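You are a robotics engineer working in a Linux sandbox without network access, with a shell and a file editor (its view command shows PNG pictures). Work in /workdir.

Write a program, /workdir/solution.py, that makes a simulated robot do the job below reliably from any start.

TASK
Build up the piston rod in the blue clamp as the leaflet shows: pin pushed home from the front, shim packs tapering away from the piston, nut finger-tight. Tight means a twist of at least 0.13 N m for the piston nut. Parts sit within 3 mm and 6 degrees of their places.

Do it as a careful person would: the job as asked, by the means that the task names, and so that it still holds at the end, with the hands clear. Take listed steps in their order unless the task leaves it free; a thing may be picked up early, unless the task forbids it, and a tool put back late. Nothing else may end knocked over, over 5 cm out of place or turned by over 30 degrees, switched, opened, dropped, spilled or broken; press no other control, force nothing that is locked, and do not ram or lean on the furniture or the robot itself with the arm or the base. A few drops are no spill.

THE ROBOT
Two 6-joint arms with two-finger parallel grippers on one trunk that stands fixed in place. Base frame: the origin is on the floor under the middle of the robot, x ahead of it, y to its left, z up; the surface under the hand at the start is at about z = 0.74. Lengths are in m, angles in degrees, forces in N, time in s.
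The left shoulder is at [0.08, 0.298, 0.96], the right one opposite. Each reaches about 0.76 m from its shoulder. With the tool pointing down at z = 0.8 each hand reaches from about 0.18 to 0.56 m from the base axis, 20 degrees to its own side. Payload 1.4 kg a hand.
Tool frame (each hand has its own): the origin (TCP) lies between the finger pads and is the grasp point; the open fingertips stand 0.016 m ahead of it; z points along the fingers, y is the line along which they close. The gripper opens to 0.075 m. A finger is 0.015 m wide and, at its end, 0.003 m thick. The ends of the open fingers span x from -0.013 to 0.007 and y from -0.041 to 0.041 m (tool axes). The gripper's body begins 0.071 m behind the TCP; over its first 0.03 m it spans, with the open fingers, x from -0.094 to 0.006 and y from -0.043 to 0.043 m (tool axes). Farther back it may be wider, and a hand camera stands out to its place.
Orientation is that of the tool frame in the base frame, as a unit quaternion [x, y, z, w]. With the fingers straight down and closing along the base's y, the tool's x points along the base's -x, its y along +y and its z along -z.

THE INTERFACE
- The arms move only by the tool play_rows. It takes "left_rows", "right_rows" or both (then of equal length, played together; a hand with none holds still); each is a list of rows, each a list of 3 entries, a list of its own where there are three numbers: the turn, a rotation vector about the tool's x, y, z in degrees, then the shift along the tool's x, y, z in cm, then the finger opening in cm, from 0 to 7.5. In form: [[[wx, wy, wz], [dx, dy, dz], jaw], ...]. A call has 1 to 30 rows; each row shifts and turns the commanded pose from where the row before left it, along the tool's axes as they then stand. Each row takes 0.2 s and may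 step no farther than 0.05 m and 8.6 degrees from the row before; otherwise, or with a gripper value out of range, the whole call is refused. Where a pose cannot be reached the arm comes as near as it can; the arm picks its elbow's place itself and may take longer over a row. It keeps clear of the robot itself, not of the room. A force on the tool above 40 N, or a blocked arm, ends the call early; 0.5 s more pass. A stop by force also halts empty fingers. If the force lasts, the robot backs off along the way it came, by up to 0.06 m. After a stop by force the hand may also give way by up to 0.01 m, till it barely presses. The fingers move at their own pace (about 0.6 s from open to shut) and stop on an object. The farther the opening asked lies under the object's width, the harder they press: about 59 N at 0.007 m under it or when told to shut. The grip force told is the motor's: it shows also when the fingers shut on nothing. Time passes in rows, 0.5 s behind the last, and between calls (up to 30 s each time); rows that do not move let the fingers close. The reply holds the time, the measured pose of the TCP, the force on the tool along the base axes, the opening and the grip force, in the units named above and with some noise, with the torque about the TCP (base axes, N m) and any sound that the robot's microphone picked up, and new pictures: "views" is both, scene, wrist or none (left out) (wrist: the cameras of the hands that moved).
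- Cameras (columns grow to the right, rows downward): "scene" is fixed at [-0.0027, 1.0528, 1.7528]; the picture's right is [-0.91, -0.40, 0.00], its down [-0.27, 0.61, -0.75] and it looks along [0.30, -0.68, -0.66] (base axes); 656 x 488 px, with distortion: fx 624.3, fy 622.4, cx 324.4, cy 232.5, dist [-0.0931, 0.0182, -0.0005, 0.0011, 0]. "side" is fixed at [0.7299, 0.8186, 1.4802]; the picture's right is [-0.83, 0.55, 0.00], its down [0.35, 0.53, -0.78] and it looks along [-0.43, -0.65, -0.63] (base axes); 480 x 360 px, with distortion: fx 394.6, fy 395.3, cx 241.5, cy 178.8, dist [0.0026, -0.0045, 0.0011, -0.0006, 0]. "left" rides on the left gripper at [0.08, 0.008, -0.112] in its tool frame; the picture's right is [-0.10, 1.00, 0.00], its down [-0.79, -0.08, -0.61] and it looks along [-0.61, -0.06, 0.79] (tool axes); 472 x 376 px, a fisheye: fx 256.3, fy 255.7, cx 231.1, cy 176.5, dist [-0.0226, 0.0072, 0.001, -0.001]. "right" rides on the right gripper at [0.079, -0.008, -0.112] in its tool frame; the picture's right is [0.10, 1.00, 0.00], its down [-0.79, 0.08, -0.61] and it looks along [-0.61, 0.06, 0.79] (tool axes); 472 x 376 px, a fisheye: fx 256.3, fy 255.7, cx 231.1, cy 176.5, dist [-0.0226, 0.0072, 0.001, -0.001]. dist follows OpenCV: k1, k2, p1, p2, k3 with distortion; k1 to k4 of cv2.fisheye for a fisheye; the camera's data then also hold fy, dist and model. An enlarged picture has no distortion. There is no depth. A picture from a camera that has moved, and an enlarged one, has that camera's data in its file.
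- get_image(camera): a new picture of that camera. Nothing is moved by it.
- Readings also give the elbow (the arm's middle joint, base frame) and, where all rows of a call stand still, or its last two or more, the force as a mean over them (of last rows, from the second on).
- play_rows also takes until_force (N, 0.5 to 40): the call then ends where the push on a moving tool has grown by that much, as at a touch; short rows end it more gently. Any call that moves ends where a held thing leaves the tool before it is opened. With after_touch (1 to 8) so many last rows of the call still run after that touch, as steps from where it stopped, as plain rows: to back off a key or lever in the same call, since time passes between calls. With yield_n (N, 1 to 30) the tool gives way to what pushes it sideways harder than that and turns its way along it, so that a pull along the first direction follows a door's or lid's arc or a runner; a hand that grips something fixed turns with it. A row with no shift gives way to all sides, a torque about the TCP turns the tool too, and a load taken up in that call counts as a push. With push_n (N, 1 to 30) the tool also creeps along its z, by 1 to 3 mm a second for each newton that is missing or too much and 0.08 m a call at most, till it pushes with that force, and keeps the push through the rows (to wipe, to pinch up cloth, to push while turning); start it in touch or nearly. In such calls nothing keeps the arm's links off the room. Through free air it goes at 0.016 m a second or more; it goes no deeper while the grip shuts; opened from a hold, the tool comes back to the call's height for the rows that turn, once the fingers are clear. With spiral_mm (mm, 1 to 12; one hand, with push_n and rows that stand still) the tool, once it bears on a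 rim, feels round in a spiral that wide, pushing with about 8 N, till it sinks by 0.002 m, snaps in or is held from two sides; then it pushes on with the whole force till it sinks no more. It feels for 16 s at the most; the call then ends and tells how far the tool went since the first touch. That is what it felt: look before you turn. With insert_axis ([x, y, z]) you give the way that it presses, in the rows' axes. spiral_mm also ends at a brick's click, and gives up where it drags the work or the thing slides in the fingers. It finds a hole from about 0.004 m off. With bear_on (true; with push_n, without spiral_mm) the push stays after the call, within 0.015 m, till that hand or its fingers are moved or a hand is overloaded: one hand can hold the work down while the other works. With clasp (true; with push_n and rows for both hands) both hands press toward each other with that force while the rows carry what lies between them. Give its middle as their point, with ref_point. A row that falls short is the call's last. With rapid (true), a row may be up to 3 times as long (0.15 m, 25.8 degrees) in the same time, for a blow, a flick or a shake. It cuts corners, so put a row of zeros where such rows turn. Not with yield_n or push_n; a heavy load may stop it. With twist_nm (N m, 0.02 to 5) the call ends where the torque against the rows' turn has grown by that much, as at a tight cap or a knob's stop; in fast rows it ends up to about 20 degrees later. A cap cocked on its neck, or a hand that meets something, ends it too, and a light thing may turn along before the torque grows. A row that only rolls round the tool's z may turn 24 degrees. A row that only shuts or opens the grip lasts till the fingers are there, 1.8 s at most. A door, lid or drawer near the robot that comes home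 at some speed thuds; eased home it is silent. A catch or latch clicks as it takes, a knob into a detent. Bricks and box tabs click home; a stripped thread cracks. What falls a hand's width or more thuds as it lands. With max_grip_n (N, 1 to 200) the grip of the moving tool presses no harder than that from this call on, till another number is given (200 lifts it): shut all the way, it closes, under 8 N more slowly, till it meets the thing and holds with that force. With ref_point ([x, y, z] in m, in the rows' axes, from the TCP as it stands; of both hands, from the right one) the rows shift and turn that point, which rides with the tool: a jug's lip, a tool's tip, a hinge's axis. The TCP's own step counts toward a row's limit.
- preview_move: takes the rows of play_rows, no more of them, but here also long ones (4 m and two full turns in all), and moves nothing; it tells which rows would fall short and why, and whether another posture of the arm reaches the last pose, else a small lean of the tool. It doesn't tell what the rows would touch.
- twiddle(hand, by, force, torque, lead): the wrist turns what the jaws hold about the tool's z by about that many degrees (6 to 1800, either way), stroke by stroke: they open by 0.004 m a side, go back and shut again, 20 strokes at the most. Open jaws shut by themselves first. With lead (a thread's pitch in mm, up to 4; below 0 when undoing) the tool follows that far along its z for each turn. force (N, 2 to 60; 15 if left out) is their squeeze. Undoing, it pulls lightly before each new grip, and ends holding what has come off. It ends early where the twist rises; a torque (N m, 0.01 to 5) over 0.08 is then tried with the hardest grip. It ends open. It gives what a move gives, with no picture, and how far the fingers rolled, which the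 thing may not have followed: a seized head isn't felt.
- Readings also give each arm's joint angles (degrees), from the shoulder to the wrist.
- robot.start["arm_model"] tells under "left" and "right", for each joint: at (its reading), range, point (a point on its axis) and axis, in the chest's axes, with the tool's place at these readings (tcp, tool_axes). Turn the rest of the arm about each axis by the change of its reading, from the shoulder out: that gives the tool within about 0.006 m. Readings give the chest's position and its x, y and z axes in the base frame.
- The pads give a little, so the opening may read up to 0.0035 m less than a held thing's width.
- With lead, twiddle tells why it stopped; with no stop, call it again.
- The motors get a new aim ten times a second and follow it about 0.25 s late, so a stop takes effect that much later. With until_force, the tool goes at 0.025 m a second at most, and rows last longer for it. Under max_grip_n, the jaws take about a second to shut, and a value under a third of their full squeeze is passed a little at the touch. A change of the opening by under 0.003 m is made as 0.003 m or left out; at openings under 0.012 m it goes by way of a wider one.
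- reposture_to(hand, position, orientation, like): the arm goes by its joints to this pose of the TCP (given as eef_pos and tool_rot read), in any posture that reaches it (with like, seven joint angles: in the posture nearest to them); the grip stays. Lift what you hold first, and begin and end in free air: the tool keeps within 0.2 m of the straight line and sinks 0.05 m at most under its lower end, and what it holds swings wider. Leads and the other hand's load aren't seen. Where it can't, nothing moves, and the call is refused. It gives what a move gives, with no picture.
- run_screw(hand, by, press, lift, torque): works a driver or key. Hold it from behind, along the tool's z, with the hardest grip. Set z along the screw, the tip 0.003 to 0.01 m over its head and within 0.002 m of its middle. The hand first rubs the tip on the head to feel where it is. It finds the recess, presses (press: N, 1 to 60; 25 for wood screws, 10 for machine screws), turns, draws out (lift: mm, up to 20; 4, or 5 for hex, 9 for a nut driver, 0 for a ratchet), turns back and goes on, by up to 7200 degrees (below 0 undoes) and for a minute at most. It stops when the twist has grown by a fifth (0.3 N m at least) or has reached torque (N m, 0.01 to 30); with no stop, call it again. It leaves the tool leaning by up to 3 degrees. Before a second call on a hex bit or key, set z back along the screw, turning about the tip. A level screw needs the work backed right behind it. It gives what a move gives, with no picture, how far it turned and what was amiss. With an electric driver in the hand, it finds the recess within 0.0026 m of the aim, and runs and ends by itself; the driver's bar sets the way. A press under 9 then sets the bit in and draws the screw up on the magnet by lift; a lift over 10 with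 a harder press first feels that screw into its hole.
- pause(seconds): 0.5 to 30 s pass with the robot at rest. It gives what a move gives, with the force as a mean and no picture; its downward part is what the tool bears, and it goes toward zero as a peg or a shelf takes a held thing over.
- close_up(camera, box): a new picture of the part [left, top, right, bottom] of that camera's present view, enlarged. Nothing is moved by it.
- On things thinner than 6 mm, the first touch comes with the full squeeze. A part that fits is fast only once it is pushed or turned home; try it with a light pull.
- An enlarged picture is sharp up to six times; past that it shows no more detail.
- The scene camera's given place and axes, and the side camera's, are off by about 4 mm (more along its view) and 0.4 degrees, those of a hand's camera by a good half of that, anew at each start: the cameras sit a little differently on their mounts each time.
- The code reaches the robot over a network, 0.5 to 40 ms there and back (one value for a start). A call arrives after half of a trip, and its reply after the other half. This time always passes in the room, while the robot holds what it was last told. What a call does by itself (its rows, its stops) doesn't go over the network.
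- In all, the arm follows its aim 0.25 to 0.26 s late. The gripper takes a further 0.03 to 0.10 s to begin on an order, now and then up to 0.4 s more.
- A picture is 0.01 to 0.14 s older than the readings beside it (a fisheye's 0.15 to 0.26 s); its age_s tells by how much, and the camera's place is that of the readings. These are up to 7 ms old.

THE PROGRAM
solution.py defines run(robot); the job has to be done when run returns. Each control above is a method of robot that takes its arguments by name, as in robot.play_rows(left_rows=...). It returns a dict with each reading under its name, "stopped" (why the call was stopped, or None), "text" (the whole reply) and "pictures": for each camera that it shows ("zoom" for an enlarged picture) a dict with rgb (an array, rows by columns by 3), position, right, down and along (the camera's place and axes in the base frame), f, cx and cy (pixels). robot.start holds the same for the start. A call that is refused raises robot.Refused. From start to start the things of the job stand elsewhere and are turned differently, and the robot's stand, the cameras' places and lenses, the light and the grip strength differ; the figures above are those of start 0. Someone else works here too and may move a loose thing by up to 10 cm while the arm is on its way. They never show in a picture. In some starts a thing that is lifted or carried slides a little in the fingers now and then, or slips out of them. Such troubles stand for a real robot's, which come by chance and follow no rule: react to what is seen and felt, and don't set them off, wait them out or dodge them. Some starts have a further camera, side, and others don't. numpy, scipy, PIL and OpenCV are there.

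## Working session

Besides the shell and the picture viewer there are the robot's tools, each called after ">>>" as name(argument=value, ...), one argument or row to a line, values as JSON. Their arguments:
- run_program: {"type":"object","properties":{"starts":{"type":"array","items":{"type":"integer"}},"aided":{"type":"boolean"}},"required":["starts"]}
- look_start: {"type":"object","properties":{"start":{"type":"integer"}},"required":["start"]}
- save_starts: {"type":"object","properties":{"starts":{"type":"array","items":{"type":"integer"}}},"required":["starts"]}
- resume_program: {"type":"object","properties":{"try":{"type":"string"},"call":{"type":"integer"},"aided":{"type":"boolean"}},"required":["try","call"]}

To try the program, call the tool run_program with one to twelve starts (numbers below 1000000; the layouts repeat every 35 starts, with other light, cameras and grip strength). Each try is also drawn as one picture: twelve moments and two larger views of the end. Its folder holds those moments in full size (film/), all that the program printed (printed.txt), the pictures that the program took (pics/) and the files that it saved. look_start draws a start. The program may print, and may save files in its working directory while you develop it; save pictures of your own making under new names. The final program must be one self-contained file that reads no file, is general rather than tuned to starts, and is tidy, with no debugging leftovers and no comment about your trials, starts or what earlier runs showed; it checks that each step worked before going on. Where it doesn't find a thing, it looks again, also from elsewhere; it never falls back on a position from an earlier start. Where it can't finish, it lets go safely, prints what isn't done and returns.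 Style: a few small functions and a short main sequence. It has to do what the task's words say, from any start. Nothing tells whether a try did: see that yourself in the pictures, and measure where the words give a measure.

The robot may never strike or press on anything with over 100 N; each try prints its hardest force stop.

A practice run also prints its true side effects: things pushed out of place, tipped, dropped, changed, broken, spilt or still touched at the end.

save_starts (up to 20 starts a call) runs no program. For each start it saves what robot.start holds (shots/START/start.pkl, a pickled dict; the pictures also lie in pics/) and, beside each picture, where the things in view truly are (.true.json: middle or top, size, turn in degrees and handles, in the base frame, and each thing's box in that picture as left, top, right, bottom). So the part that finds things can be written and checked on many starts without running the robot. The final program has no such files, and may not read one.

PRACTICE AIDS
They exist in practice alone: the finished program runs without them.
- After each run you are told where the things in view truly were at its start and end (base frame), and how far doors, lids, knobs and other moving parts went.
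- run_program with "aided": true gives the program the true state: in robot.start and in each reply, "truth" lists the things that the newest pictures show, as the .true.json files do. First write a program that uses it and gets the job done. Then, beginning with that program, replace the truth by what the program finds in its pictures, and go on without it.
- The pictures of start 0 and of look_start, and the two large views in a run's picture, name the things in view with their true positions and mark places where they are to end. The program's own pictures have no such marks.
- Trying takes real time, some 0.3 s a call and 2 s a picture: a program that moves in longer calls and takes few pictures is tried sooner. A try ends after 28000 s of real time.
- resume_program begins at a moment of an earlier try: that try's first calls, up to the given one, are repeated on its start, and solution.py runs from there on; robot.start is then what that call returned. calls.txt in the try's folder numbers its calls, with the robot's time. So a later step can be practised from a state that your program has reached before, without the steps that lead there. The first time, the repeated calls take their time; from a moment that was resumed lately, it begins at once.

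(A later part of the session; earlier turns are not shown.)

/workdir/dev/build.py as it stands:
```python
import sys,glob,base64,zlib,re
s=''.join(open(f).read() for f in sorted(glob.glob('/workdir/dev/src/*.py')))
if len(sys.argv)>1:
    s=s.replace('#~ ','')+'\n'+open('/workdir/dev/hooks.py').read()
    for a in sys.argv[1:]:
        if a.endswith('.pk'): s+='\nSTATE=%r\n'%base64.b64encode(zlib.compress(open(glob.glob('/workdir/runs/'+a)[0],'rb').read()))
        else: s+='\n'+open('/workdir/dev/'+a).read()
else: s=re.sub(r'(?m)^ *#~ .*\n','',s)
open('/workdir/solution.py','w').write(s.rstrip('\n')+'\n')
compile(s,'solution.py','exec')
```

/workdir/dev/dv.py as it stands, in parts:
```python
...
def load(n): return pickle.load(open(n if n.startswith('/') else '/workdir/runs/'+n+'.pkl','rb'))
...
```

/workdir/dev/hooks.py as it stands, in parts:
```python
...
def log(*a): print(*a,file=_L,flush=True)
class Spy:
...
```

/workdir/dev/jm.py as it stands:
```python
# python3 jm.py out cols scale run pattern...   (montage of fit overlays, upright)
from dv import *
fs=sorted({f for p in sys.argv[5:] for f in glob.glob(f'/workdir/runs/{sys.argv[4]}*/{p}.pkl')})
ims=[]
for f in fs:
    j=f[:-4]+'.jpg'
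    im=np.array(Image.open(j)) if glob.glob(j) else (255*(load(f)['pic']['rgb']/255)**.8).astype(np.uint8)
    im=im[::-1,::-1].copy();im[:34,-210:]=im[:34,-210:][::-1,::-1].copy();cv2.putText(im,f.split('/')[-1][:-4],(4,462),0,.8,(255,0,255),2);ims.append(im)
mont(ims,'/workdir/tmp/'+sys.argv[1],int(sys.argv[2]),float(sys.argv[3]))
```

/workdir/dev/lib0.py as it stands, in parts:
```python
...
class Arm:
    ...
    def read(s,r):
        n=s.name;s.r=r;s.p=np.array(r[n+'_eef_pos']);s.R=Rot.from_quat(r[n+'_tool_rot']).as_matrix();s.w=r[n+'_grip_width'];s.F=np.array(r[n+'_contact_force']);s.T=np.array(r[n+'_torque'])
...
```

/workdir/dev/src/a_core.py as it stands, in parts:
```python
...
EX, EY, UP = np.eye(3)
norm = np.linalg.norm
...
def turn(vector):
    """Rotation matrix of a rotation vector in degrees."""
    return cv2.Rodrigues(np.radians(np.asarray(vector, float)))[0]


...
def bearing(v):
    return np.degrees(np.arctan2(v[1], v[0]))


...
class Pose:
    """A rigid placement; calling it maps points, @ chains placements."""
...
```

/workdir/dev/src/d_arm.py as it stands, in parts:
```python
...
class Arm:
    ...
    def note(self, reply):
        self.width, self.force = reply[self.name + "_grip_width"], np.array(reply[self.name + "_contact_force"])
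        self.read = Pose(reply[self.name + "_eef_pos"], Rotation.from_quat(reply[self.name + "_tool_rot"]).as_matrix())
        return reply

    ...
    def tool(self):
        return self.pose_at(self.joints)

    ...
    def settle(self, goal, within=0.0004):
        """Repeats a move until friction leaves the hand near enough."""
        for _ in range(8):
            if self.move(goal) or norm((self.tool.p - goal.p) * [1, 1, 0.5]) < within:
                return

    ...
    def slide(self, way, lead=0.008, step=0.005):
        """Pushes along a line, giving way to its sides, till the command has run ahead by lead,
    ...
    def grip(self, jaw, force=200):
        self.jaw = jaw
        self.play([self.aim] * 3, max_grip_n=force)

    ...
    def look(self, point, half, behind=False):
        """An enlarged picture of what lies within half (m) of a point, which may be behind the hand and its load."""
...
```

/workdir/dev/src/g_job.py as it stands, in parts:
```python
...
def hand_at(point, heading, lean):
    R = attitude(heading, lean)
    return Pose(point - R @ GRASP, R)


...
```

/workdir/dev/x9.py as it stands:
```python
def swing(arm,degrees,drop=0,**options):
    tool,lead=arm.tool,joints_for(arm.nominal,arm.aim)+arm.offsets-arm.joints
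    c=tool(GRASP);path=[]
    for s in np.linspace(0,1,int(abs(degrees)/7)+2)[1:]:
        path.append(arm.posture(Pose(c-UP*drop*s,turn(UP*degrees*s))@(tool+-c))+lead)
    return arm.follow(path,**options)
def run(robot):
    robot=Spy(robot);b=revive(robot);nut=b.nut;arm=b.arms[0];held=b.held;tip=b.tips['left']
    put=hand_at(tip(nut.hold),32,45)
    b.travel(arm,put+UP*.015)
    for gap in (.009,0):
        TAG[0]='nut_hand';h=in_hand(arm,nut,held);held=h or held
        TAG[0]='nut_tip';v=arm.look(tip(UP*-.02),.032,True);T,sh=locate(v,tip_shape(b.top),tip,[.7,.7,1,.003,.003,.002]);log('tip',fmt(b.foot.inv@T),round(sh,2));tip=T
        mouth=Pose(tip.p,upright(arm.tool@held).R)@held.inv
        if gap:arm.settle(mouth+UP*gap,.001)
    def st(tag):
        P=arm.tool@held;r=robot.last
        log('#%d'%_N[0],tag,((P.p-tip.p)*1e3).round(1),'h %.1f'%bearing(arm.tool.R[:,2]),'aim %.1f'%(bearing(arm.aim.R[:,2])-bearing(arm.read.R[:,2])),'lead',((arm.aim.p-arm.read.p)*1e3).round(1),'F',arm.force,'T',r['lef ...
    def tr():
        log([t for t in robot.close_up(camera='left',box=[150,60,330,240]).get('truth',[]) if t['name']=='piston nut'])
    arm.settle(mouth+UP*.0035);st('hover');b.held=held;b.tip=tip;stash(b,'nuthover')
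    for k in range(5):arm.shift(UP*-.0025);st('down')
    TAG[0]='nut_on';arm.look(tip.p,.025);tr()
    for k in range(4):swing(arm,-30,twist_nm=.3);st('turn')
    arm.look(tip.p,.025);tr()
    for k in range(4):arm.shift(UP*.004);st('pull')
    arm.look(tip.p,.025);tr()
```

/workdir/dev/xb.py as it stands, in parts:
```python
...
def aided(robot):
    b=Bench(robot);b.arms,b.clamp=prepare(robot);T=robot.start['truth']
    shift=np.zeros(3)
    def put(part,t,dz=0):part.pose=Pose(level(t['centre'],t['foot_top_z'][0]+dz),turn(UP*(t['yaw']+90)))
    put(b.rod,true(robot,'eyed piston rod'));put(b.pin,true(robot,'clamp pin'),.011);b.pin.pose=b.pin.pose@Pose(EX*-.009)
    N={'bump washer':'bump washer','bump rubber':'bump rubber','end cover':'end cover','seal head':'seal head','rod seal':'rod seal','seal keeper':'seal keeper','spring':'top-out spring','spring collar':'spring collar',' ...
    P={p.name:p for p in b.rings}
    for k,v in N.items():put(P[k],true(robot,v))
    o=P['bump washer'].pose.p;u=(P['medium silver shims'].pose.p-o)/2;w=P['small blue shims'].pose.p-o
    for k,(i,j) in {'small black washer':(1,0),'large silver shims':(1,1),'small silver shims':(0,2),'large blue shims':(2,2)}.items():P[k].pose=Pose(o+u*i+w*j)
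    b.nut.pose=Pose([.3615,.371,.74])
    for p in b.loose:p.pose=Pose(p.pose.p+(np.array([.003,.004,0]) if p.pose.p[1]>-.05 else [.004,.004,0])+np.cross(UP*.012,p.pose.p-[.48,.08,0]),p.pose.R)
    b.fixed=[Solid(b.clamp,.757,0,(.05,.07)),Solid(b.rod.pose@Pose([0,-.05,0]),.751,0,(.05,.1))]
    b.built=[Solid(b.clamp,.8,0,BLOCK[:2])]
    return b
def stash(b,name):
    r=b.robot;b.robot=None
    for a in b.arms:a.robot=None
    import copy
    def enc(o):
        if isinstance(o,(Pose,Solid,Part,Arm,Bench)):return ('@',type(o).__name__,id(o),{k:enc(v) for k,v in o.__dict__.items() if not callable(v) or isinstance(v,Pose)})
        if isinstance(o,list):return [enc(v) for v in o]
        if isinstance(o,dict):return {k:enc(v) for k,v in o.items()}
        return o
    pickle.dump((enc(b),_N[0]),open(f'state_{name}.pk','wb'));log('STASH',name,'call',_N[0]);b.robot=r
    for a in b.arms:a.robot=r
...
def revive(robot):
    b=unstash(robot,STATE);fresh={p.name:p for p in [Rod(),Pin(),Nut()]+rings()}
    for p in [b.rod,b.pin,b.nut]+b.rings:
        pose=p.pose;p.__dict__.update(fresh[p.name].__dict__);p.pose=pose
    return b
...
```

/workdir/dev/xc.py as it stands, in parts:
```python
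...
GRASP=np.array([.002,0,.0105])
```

```bash
cd /workdir; cat runs/024*/log.txt | sed -e 's/  */ /g'; cd dev; python3 jm.py a.jpg 4 .55 024 '*'
```

```text
in hand [-0.9 -0.6 0.8][-1.6 -1.2 0.2] 0.93
tip [ 0.3 2.4 203.6][ 0. -0. -0.] 0.88
in hand [-0.4 -0.2 -0. ][-0.1 0.5 -0.2] 0.87
tip [ -0.3 2.9 204. ][-0. -0.1 -0. ] 0.97
#1026 hover [-0.2 -0.1 3.3] h 33.8 aim -0.3 lead [1. 7.6 4. ] F [-0.3 -0.6 0.6] T [0.01, 0.0, 0.03] w 0.0164
STASH nuthover call 1026
#1027 down [-0.5 -0. 0.2] h 33.8 aim -0.2 lead [1.2 7.5 4.6] F [ 0.8 -1.3 0.9] T [-0.01, 0.02, -0.02] w 0.0164
#1028 down [-0.3 -0.1 -2.9] h 33.8 aim -0.2 lead [1. 7.6 5.2] F [ 1.1 -0.6 0.4] T [0.02, 0.0, -0.03] w 0.0164
#1029 down [-0. 0. -4.9] h 33.6 aim -0.0 lead [0.8 7.4 4.6] F [ 0.3 -1.1 0.5] T [0.03, 0.03, -0.02] w 0.0164
#1030 down [-0. 0.2 -5. ] h 33.6 aim 0.0 lead [0.8 7.2 2.3] F [ 0.2 -0.9 1.8] T [0.06, 0.06, 0.0] w 0.0164
#1031 down [-0.1 0.4 -5. ] h 33.1 aim 0.5 lead [ 1. 6.9 -0.3] F [ 1.6 -2. 3.3] T [0.07, 0.1, 0.01] w 0.0164
[]
#1035 turn [ 2.2 -0.2 -5.3] h 3.5 aim 0.0 lead [-1.8 8.6 -0.4] F [-1.6 0.4 0.6] T [-0.03, 0.03, 0.02] w 0.0162
#1036 turn [ 1.8 -0.3 -5.4] h -26.5 aim -0.0 lead [-1.5 8.7 -0.2] F [ 0.6 -0.3 0.3] T [-0.03, 0.01, 0.0] w 0.0162
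#1037 turn [ 1.6 -0.1 -5.8] h -56.1 aim -0.6 lead [-0.7 8.2 1.2] F [-0.1 -0.3 -1.4] T [-0.09, 0.0, 0.0] w 0.0162
#1038 turn [ 2. 1. -6.1] h -85.8 aim -0.6 lead [-0.6 6.6 3.6] F [-0.1 -0.2 -0.5] T [0.04, 0.06, 0.03] w 0.0162
[]
#1042 pull [ 2. 0.9 -5.7] h -86.2 aim -0.2 lead [-0.7 6.7 7.2] F [-3. 0.4 -4. ] T [-0.06, -0.09, 0.03] w 0.0162
#1043 pull [ 1. 1.7 -5.5] h -86.6 aim 0.2 lead [ 0.1 6. 11. ] F [-1.4 -0.5 -3.9] T [-0.08, -0.01, -0.02] w 0.0162
#1044 pull [ 1.8 2.3 -5.3] h -87.0 aim 0.5 lead [-0.8 5.6 14.8] F [-1.5 0.4 -5.2] T [-0.04, -0.09, 0.0] w 0.0162
#1045 pull [ 1.2 3. -4.8] h -87.3 aim 0.9 lead [-0.4 5. 18.3] F [-0.8 -0.1 -5.2] T [-0.05, -0.1, 0.0] w 0.0162
[]
```

View /workdir/tmp/a.jpg

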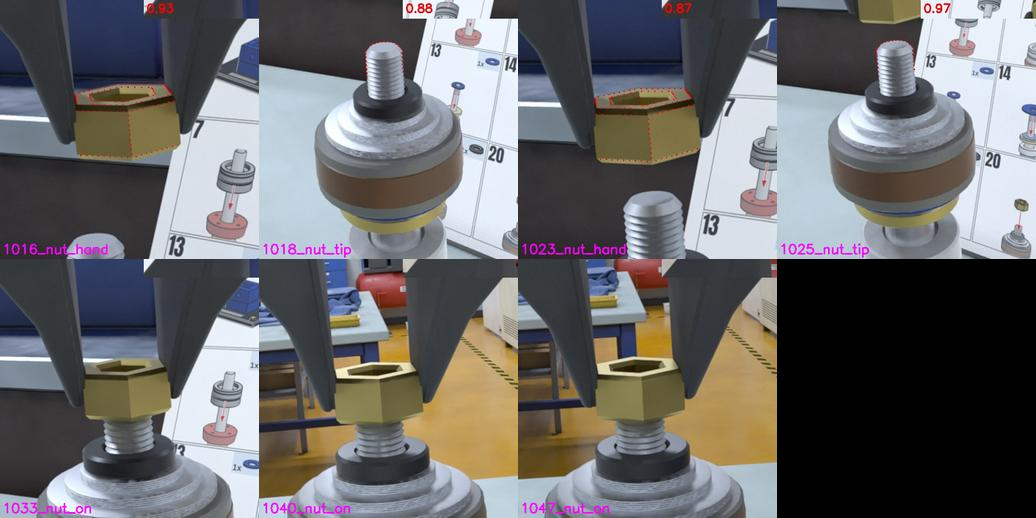

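```bash
cd /workdir/dev; python3 - <<'E'
s=open('x9.py').read()
s=s[:s.index('def run')]+'''def run(robot):
    robot=Spy(robot);b=revive(robot);nut=b.nut;arm=b.arms[0];held=b.held;tip=b.tip
    def st(tag):
        P=arm.tool@held;r=robot.last
        log('#%d'%_N[0],tag,((P.p-tip.p)*1e3).round(1),'h %.1f'%bearing(arm.tool.R[:,2]),'aim %.1f'%(bearing(arm.aim.R[:,2])-bearing(arm.read.R[:,2])),'F',arm.force,'T',r['left_torque'][2],'w',arm.width)
    arm.slide(UP*-.012,lead=.004);st('down');TAG[0]='nut_on'
    start=arm.tool;arm.load=arm.load[:0]
    for k in range(24):
        h0=bearing(arm.tool.R[:,2])
        stop=swing(arm,-120,twist_nm=.12);st('turn %d %s'%(k,stop))
        if stop:break
        arm.grip(.03)
        turned=h0-bearing(arm.tool.R[:,2]);swing(arm,120)
        goal=Pose(start(GRASP)-UP*.0004*(k+1),turn(UP*(h0-turned+120-bearing(start.R[:,2]))))@(start+-start(GRASP))
        arm.settle(goal,.0008)
        if k%4==0:arm.look(tip.p-UP*.005,.02)
        arm.grip(0,20);st('grip')
    arm.look(tip.p-UP*.005,.02);b.start=start;stash(b,'seated')
'''
open('x9.py','w').write(s)
E
python3 build.py xc.py xb.py '024*/state_nuthover.pk' x7.py x9.py
```

```text
(no output)
```

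>>> resume_program(
  try="024_start0",
  call=1026,
)

```text
start 0: the program ran to its end; ended at 1277 s after 140 calls; force stops 0; side effects: vr nut is still touched; picture: runs/025_start0/film.png
truly, at the start (base frame, m): eyed piston rod middle [0.516, 0.453, 0.852], turned -101.0 degrees; clamp pin middle [0.497, 0.355, 0.772], turned -101.0 degrees; bump washer middle [0.486, -0.106, 0.763], turned -54.0 degrees; bump rubber middle [0.287, 0.233, 0.755], turned -47.0 degrees; end cover middle [0.366, 0.159, 0.746], turned 50.0 degrees; seal head middle [0.673, 0.283, 0.751], turned 22.0 degrees; rod seal middle [0.314, 0.071, 0.744], turned -46.0 degrees; seal keeper middle [0.411, -0.249, 0.763], turned -54.0 degrees; top-out spring middle [0.327, 0.471, 0.755], turned 113.0 degrees; spring collar middle [0.311, 0.351, 0.744], turned -98.0 degrees; stop plate middle [0.512, -0.265, 0.764], turned -54.0 degrees; small shim pack middle [0.528, -0.164, 0.763], turned -54.0 degrees; large shim pack middle [0.454, -0.307, 0.763], turned -54.0 degrees; banded piston middle [0.388, 0.3, 0.747], turned 71.0 degrees; large shim pack middle [0.47, -0.206, 0.763], turned -54.0 degrees; medium shim pack middle [0.369, -0.19, 0.763], turned -54.0 degrees
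truly, at the end (base frame, m): eyed piston rod middle [0.481, 0.079, 0.876], turned -90.0 degrees; clamp pin middle [0.468, 0.08, 0.788], turned -90.0 degrees; bump washer middle [0.48, 0.08, 0.812], turned -40.0 degrees; bump rubber middle [0.48, 0.08, 0.828], turned -72.0 degrees; end cover middle [0.48, 0.08, 0.849], turned 48.0 degrees; seal head middle [0.481, 0.079, 0.866], turned 8.0 degrees; seal keeper middle [0.481, 0.079, 0.883], turned -40.0 degrees; top-out spring middle [0.481, 0.079, 0.9], turned 45.0 degrees; spring collar middle [0.481, 0.079, 0.919], turned -177.0 degrees; banded piston middle [0.482, 0.079, 0.949], turned 44.0 degrees; large shim pack middle [0.482, 0.078, 0.957], turned -35.0 degrees; medium shim pack middle [0.482, 0.078, 0.959], turned -23.0 degrees; small shim pack middle [0.482, 0.078, 0.961], turned -22.0 degrees; nut washer middle [0.482, 0.078, 0.964], turned -40.0 degrees; piston nut middle [0.482, 0.078, 0.972], turned 134.0 degrees; leaflet middle [0.771, -0.004, 0.873], turned -98.0 degrees
```

```bash
cd /workdir; cat runs/025*/log.txt | sed -e 's/  */ /g'| cut -c1-220; cd dev; python3 jm.py a.jpg 4 .5 025 '*'
```

```text
#1030 down [ 0.3 -0.2 -5.1] h 33.1 aim 0.5 F [-1.5 -0.2 -1. ] T 0.01 w 0.0162
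#1031 turn 0 None [ 1.8 1.1 -6. ] h -86.3 aim 0.2 F [-3.3 0.6 -1.6] T 0.04 w 0.0162
#1039 grip [ 0.1 -1.2 -2.9] h 33.1 aim -0.3 F [0. 0.6 0.4] T -0.02 w 0.0164
#1040 turn 1 None [ 0.4 -2. -3.9] h -85.2 aim -0.2 F [-2.3 0. -0.4] T 0.04 w 0.0164
#1048 grip [ 0.4 -0.7 -4. ] h 34.2 aim -0.0 F [ 0.6 -0.3 -0.2] T -0.06 w 0.0164
#1049 turn 2 None [ 0.6 0.3 -4.6] h -84.4 aim 0.1 F [-1.2 -0.3 0.1] T 0.01 w 0.0164
#1056 grip [-0.3 -0.5 -5.9] h 35.2 aim -0.1 F [ 0.8 -1.2 0.6] T -0.02 w 0.0164
#1057 turn 3 None [-0.1 1.6 -6.6] h -83.3 aim 0.1 F [-2.2 0.6 -2.9] T 0.04 w 0.0164
#1063 grip [ 0.1 -1.2 -5.8] h 36.4 aim -0.4 F [ 0.3 0.8 -0.2] T 0.0 w 0.0164
#1064 turn 4 None [-0.4 -1.2 -6.7] h -82.1 aim -0.0 F [ 0.4 -1. -0.1] T 0.01 w 0.0164
#1072 grip [ 0.3 -0.5 -3.2] h 38.2 aim -0.2 F [ 0.4 -0.8 0. ] T -0.01 w 0.016
#1073 turn 5 None [ 0.2 0.1 -3.8] h -80.1 aim -0.2 F [-1.5 -0.4 -1.1] T 0.05 w 0.016
#1079 grip [ 1.4 -0.5 -4.7] h 39.3 aim 0.0 F [0.1 0. 0.2] T 0.03 w 0.0164
#1080 turn 6 None [ 0.1 -0.6 -5.7] h -79.5 aim 0.2 F [-2.3 -0.2 0.1] T 0.05 w 0.0164
#1087 grip [ 0.7 -1. -8. ] h 41.2 aim -0.6 F [-0.2 0.6 0.2] T -0.03 w 0.0164
#1088 turn 7 None [-0.4 -0.6 -8.6] h -77.7 aim 0.5 F [-1.4 -1. -1.7] T 0.03 w 0.0164
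#1099 grip [ 0.6 -0.9 -7. ] h 41.6 aim 0.3 F [ 0.4 -1. 0.8] T 0.01 w 0.0164
#1100 turn 8 None [ 2.2 -0.9 -7.9] h -77.0 aim -0.0 F [-3.1 1. 0.2] T 0.01 w 0.0164
#1113 grip [ 0.3 -0.2 -12.2] h 43.1 aim -0.1 F [ 0.3 -0.7 0.4] T -0.02 w 0.0164
#1114 turn 9 None [ -1.2 -0.3 -12.9] h -75.5 aim -0.2 F [-0.2 -0.6 -0.4] T -0.02 w 0.0164
#1120 grip [ 1.1 -0.6 -7.4] h 44.2 aim -0.3 F [ 0.3 0.2 -0.5] T 0.01 w 0.0164
#1121 turn 10 None [-1.3 -0.4 -7.8] h -74.6 aim -0.1 F [-2. 0.2 -0.6] T 0.03 w 0.0164
#1132 grip [ 0.5 0. -12.9] h 45.9 aim -0.3 F [-0.8 0.6 0.3] T -0.01 w 0.0164
#1133 turn 11 None [ -1. 0. -13.4] h -72.2 aim -0.5 F [-0.9 -0.1 0.8] T 0.04 w 0.0164
#1138 grip [-0.4 -1.2 -9.1] h 47.1 aim -0.5 F [-1.2 0.8 0.2] T -0.03 w 0.0164
#1139 turn 12 None [-2.2 -0. -9.9] h -71.2 aim 0.1 F [-3.3 0.3 -0.7] T 0.04 w 0.0164
#1151 grip [ 0.6 -0.2 -9. ] h 49.2 aim -0.2 F [-0.6 1.3 -0.2] T -0.01 w 0.0164
#1152 turn 13 None [-0.7 -0.7 -9.6] h -69.8 aim 0.0 F [-1.5 -0.3 -0.2] T 0.06 w 0.0164
 #1157 play_rows {} STOP None ['left hand out of reach, approached as far as the arm can: row 1 (row 1: joint 4 at its end (1 is at the shoulder); short by 0.004 m and 1.0 degrees)']
 #1159 play_rows {} STOP None ['left hand out of reach, approached as far as the arm can: row 1 (row 1: joint 4 at its end (1 is at the shoulder); short by 0.005 m and 0.0 degrees)']
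 #1161 play_rows {} STOP None ['left hand out of reach, approached as far as the arm can: row 1 (row 1: joint 4 at its end (1 is at the shoulder); short by 0.003 m and 1.0 degrees)']
#1163 grip [ 0.1 -0. -13. ] h 49.8 aim 2.8 F [-0.4 0.9 0.4] T 0.0 w 0.0164
 #1164 play_rows {'twist_nm': 0.12} STOP stopped in row 3 (left hand): the torque grew by the amount asked; the commanded pose is now the measured one ['stopped in row 3 (left hand): the torque grew by the amount asked; 
#1164 turn 14 stopped in row 3 (left hand): the torque grew by the amount asked; the commanded pose is now the measured one [ 2.5 -1.6 -12.6] h 47.6 aim 0.0 F [-1.9 2.9 0.4] T -0.02 w 0.0164
STASH seated call 1166
```

View /workdir/tmp/a.jpg

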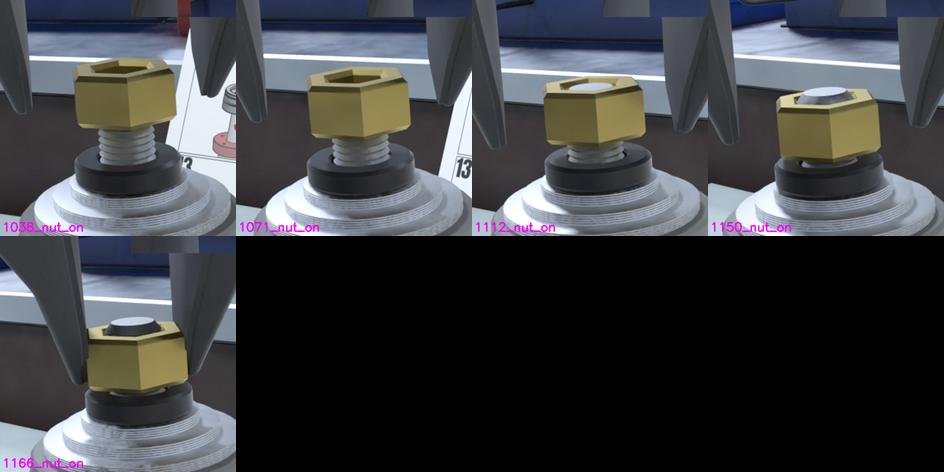

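```bash
cd /workdir/dev; python3 - <<'E'
s=open('x9.py').read()
s=s[:s.index('def run')]+'''def run(robot):
    robot=Spy(robot);b=revive(robot);nut=b.nut;arm=b.arms[0];held=b.held;tip=b.tip
    def st(tag):
        P=arm.tool@held;r=robot.last
        log('#%d'%_N[0],tag,((P.p-tip.p)*1e3).round(1),'h %.1f'%bearing(arm.tool.R[:,2]),'aim %.1f'%(bearing(arm.aim.R[:,2])-bearing(arm.read.R[:,2])),'F',arm.force,'T',r['left_torque'][2],'w',arm.width)
    TAG[0]='nut_on';h=bearing(arm.tool.R[:,2])-60
    for k in range(7):
        arm.grip(.03);swing(arm,h-bearing(arm.tool.R[:,2]));arm.settle(hand_at(tip(nut.hold)-UP*.0105,h,45),.0008)
        arm.grip(0,20);st('grip');h=bearing(arm.tool.R[:,2])
        for j in range(6):
            swing(arm,-10);st('turn')
            if abs(robot.last['left_torque'][2])>.3:
                arm.look(tip.p-UP*.005,.02);stash(b,'seated');return
        h=bearing(arm.tool.R[:,2])+60
'''
open('x9.py','w').write(s)
E
python3 build.py xc.py xb.py '025*/state_seated.pk' x7.py x9.py
```

```text
(no output)
```

>>> resume_program(
  try="025_start0",
  call=1166,
)

```text
start 0: the program ran to its end; ended at 1365 s after 73 calls; force stops 0; side effects: vr nut is still touched; picture: runs/026_start0/film.png
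truly, at the start (base frame, m): eyed piston rod middle [0.516, 0.453, 0.852], turned -101.0 degrees; clamp pin middle [0.497, 0.355, 0.772], turned -101.0 degrees; bump washer middle [0.486, -0.106, 0.763], turned -54.0 degrees; bump rubber middle [0.287, 0.233, 0.755], turned -47.0 degrees; end cover middle [0.366, 0.159, 0.746], turned 50.0 degrees; seal head middle [0.673, 0.283, 0.751], turned 22.0 degrees; rod seal middle [0.314, 0.071, 0.744], turned -46.0 degrees; seal keeper middle [0.411, -0.249, 0.763], turned -54.0 degrees; top-out spring middle [0.327, 0.471, 0.755], turned 113.0 degrees; spring collar middle [0.311, 0.351, 0.744], turned -98.0 degrees; stop plate middle [0.512, -0.265, 0.764], turned -54.0 degrees; small shim pack middle [0.528, -0.164, 0.763], turned -54.0 degrees; large shim pack middle [0.454, -0.307, 0.763], turned -54.0 degrees; banded piston middle [0.388, 0.3, 0.747], turned 71.0 degrees; large shim pack middle [0.47, -0.206, 0.763], turned -54.0 degrees; medium shim pack middle [0.369, -0.19, 0.763], turned -54.0 degrees
truly, at the end (base frame, m): eyed piston rod middle [0.479, 0.08, 0.876], turned -91.0 degrees; clamp pin middle [0.468, 0.08, 0.788], turned -90.0 degrees; bump washer middle [0.48, 0.08, 0.811], turned -41.0 degrees; bump rubber middle [0.479, 0.08, 0.828], turned -73.0 degrees; end cover middle [0.479, 0.08, 0.849], turned 47.0 degrees; seal head middle [0.479, 0.08, 0.866], turned 7.0 degrees; rod seal middle [0.479, 0.08, 0.877], turned -32.0 degrees; seal keeper middle [0.479, 0.08, 0.883], turned -41.0 degrees; top-out spring middle [0.479, 0.08, 0.9], turned 44.0 degrees; spring collar middle [0.478, 0.08, 0.919], turned -178.0 degrees; stop plate middle [0.478, 0.08, 0.936], turned -17.0 degrees;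 banded piston middle [0.478, 0.08, 0.949], turned 43.0 degrees; large shim pack middle [0.478, 0.08, 0.957], turned -36.0 degrees; medium shim pack middle [0.478, 0.08, 0.959], turned -24.0 degrees; small shim pack middle [0.478, 0.08, 0.961], turned -24.0 degrees; nut washer middle [0.478, 0.08, 0.964], turned -40.0 degrees
```

```bash
cd /workdir; cat runs/026*/log.txt | sed -e 's/  */ /g'| cut -c1-220; cd dev; python3 jm.py a.jpg 4 .7 026 '*'
```

```text
#1171 grip [ -2. 0.1 -10.3] h -12.7 aim -0.2 F [-0.3 0.7 0.8] T -0.01 w 0.0164
#1172 turn [ -0.7 0.8 -10.2] h -22.3 aim -0.8 F [ 0.6 -0.7 -0.2] T 0.04 w 0.0164
#1173 turn [ -1.2 1.1 -10.3] h -32.0 aim -1.2 F [-0.5 0.8 -0.3] T 0.07 w 0.0164
#1174 turn [ -0.3 2.2 -10.5] h -42.0 aim -1.3 F [-2.2 0.8 -0.5] T 0.04 w 0.0164
#1175 turn [ -1. 3.1 -10.5] h -51.9 aim -1.5 F [-2.1 0.3 -1.2] T 0.05 w 0.0164
#1176 turn [ -0.2 3. -10.8] h -61.6 aim -1.8 F [-2.6 -0.1 -1.3] T 0.02 w 0.0164
#1177 turn [ 0. 3.3 -10.7] h -71.8 aim -1.6 F [-1.9 -0.3 -0.8] T 0.04 w 0.0164
#1181 grip [-0.5 -0.2 -9.2] h -11.4 aim -0.1 F [-0.1 0.3 -0.3] T 0.0 w 0.0164
#1182 turn [ 0.1 -0.9 -9.2] h -21.5 aim -0.2 F [ 1.3 -0.6 1.2] T 0.01 w 0.0164
#1183 turn [ 0.6 0.9 -9.3] h -30.7 aim -1.2 F [-0.5 -0.5 0.3] T 0.0 w 0.0164
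#1184 turn [-0. 1.5 -9.1] h -40.6 aim -1.5 F [ 1.7 -1. -0.3] T 0.03 w 0.0164
#1185 turn [ 0.1 1.2 -9.5] h -50.8 aim -1.6 F [-1.4 0.3 1.1] T 0.02 w 0.0164
#1186 turn [ 0.4 0.9 -9.1] h -60.6 aim -1.8 F [2.7 0. 0.7] T 0.0 w 0.0164
#1187 turn [ 0.9 2.3 -9.4] h -70.1 aim -2.2 F [ 1.8 -0.8 -0.4] T 0.01 w 0.0164
#1191 grip [ -1.9 0.6 -11.7] h -9.8 aim -0.0 F [ 0.1 0.7 -0.5] T 0.0 w 0.0164
#1192 turn [ -0.5 0.3 -11.5] h -18.8 aim -1.2 F [-0.3 -0.7 1. ] T 0.04 w 0.0164
#1193 turn [ -1. 0.5 -11.5] h -29.0 aim -1.1 F [ 0.3 -0.5 0.8] T 0.02 w 0.0164
#1194 turn [ -0.9 0.9 -11.6] h -38.7 aim -1.5 F [ 0.3 0.5 -0.3] T 0.02 w 0.0164
#1195 turn [ -0.7 2. -12. ] h -48.7 aim -1.7 F [-1.4 0.8 -2.4] T 0.03 w 0.0164
#1196 turn [ 0. 2.6 -11.5] h -58.3 aim -2.2 F [-0.4 0.6 -2.2] T 0.05 w 0.0164
#1197 turn [ 0.5 2.8 -11.8] h -68.3 aim -2.1 F [ 0.2 0.9 -1. ] T 0.05 w 0.0164
#1201 grip [-0.5 -0.5 -9.7] h -8.4 aim 0.1 F [ 0.1 -0.5 1.1] T 0.01 w 0.0164
#1202 turn [ 0.6 -0.1 -9.7] h -17.8 aim -0.7 F [ 0. -0.4 0.3] T 0.01 w 0.0162
#1203 turn [ 0.3 0.4 -9.8] h -27.9 aim -0.8 F [0.7 0. 0.2] T 0.03 w 0.0162
#1204 turn [ 0.5 0.9 -10.1] h -37.5 aim -1.4 F [-2.3 0.3 0.8] T 0.04 w 0.0162
#1205 turn [ 0.9 1.2 -9.9] h -47.8 aim -1.2 F [-1.8 0.5 -0.6] T 0.0 w 0.0162
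#1206 turn [ 0.7 1.5 -10.1] h -57.4 aim -1.7 F [-0.5 -0.1 0.5] T 0.05 w 0.0162
#1207 turn [ 1.9 2.3 -10. ] h -67.4 aim -1.7 F [-1.3 -0.3 -0.5] T 0.03 w 0.0162
#1211 grip [-0.7 -0.7 -9.6] h -7.1 aim 0.1 F [-0.4 0.8 0.3] T 0.02 w 0.0164
#1212 turn [ 0.2 0.2 -9.6] h -16.7 aim -0.5 F [-1.1 0. 1. ] T 0.06 w 0.0164
#1213 turn [-0. 0.7 -9.4] h -26.3 aim -1.2 F [ 0.2 -2.2 1.1] T 0.04 w 0.0164
#1214 turn [ 0.2 0.4 -9.9] h -36.4 aim -1.3 F [-0.9 0.8 0.4] T 0.08 w 0.0164
#1215 turn [ 0.1 1.6 -9.6] h -46.1 aim -1.8 F [-0.1 -1.2 -1. ] T 0.02 w 0.0164
#1216 turn [ 0.7 1.7 -10.3] h -55.9 aim -2.1 F [-2.9 0.2 -0.9] T 0.08 w 0.0164
#1217 turn [ 0.4 2. -10. ] h -65.9 aim -2.2 F [-3.5 0.6 -1.1] T 0.07 w 0.0164
#1222 grip [-1. 0.4 -9.9] h -5.9 aim 0.0 F [ 0.1 0.3 -0.2] T -0.03 w 0.0164
#1223 turn [-0.4 -0.2 -9.6] h -15.4 aim -0.6 F [ 0.8 -0.3 0.7] T 0.03 w 0.0164
#1224 turn [ 0.2 1. -9.6] h -25.8 aim -0.4 F [ 0.8 -1.2 1.8] T 0.03 w 0.0164
#1225 turn [ 0.6 0.9 -9.5] h -35.2 aim -1.0 F [ 1.9 -0.6 1. ] T 0.09 w 0.0164
#1226 turn [ -0.3 0.4 -10. ] h -45.0 aim -1.5 F [-1. 1. 0.3] T -0.01 w 0.0164
#1227 turn [ 0.2 2. -10.1] h -54.6 aim -2.0 F [ 0.7 -0.3 -1.5] T 0.08 w 0.0164
#1228 turn [ 0.2 2.7 -10.4] h -64.9 aim -1.6 F [-3.2 0.2 -0.9] T 0.04 w 0.0164
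#1233 grip [ -2. -0.6 -11.7] h -4.8 aim 0.2 F [-0.8 0.2 0.1] T 0.0 w 0.0164
#1234 turn [ -1.1 0.1 -11.3] h -14.1 aim -0.6 F [ 1.2 -1. 0.4] T 0.03 w 0.0164
#1235 turn [ -1.3 0.9 -11.4] h -24.1 aim -0.7 F [-0.9 0.6 0.9] T 0.01 w 0.0164
#1236 turn [ -2.1 1.5 -11.4] h -34.1 aim -0.9 F [2.8 0.3 1. ] T 0.06 w 0.0164
#1237 turn [ -2. 2. -11.6] h -43.5 aim -1.6 F [-0.1 0.3 -0.4] T 0.01 w 0.0164
#1238 turn [ -1.5 2.8 -11.8] h -53.4 aim -1.9 F [-2. 0.6 -1.5] T 0.08 w 0.0164
#1239 turn [ -0.7 3.4 -11.5] h -63.5 aim -1.7 F [ 1.6 -0.3 0.8] T 0.05 w 0.0164Traceback (most recent call last):
  File "/workdir/dev/jm.py", line 9, in <module>
    mont(ims,'/workdir/tmp/'+sys.argv[1],int(sys.argv[2]),float(sys.argv[3]))
    ~~~~^^^^^^^^^^^^^^^^^^^^^^^^^^^^^^^^^^^^^^^^^^^^^^^^^^^^^^^^^^^^^^^^^^^^^
  File "/workdir/dev/mont.py", line 6, in mont
    w=max(i.width for i in ims);h=max(i.height for i in ims)
ValueError: max() iterable argument is empty
```

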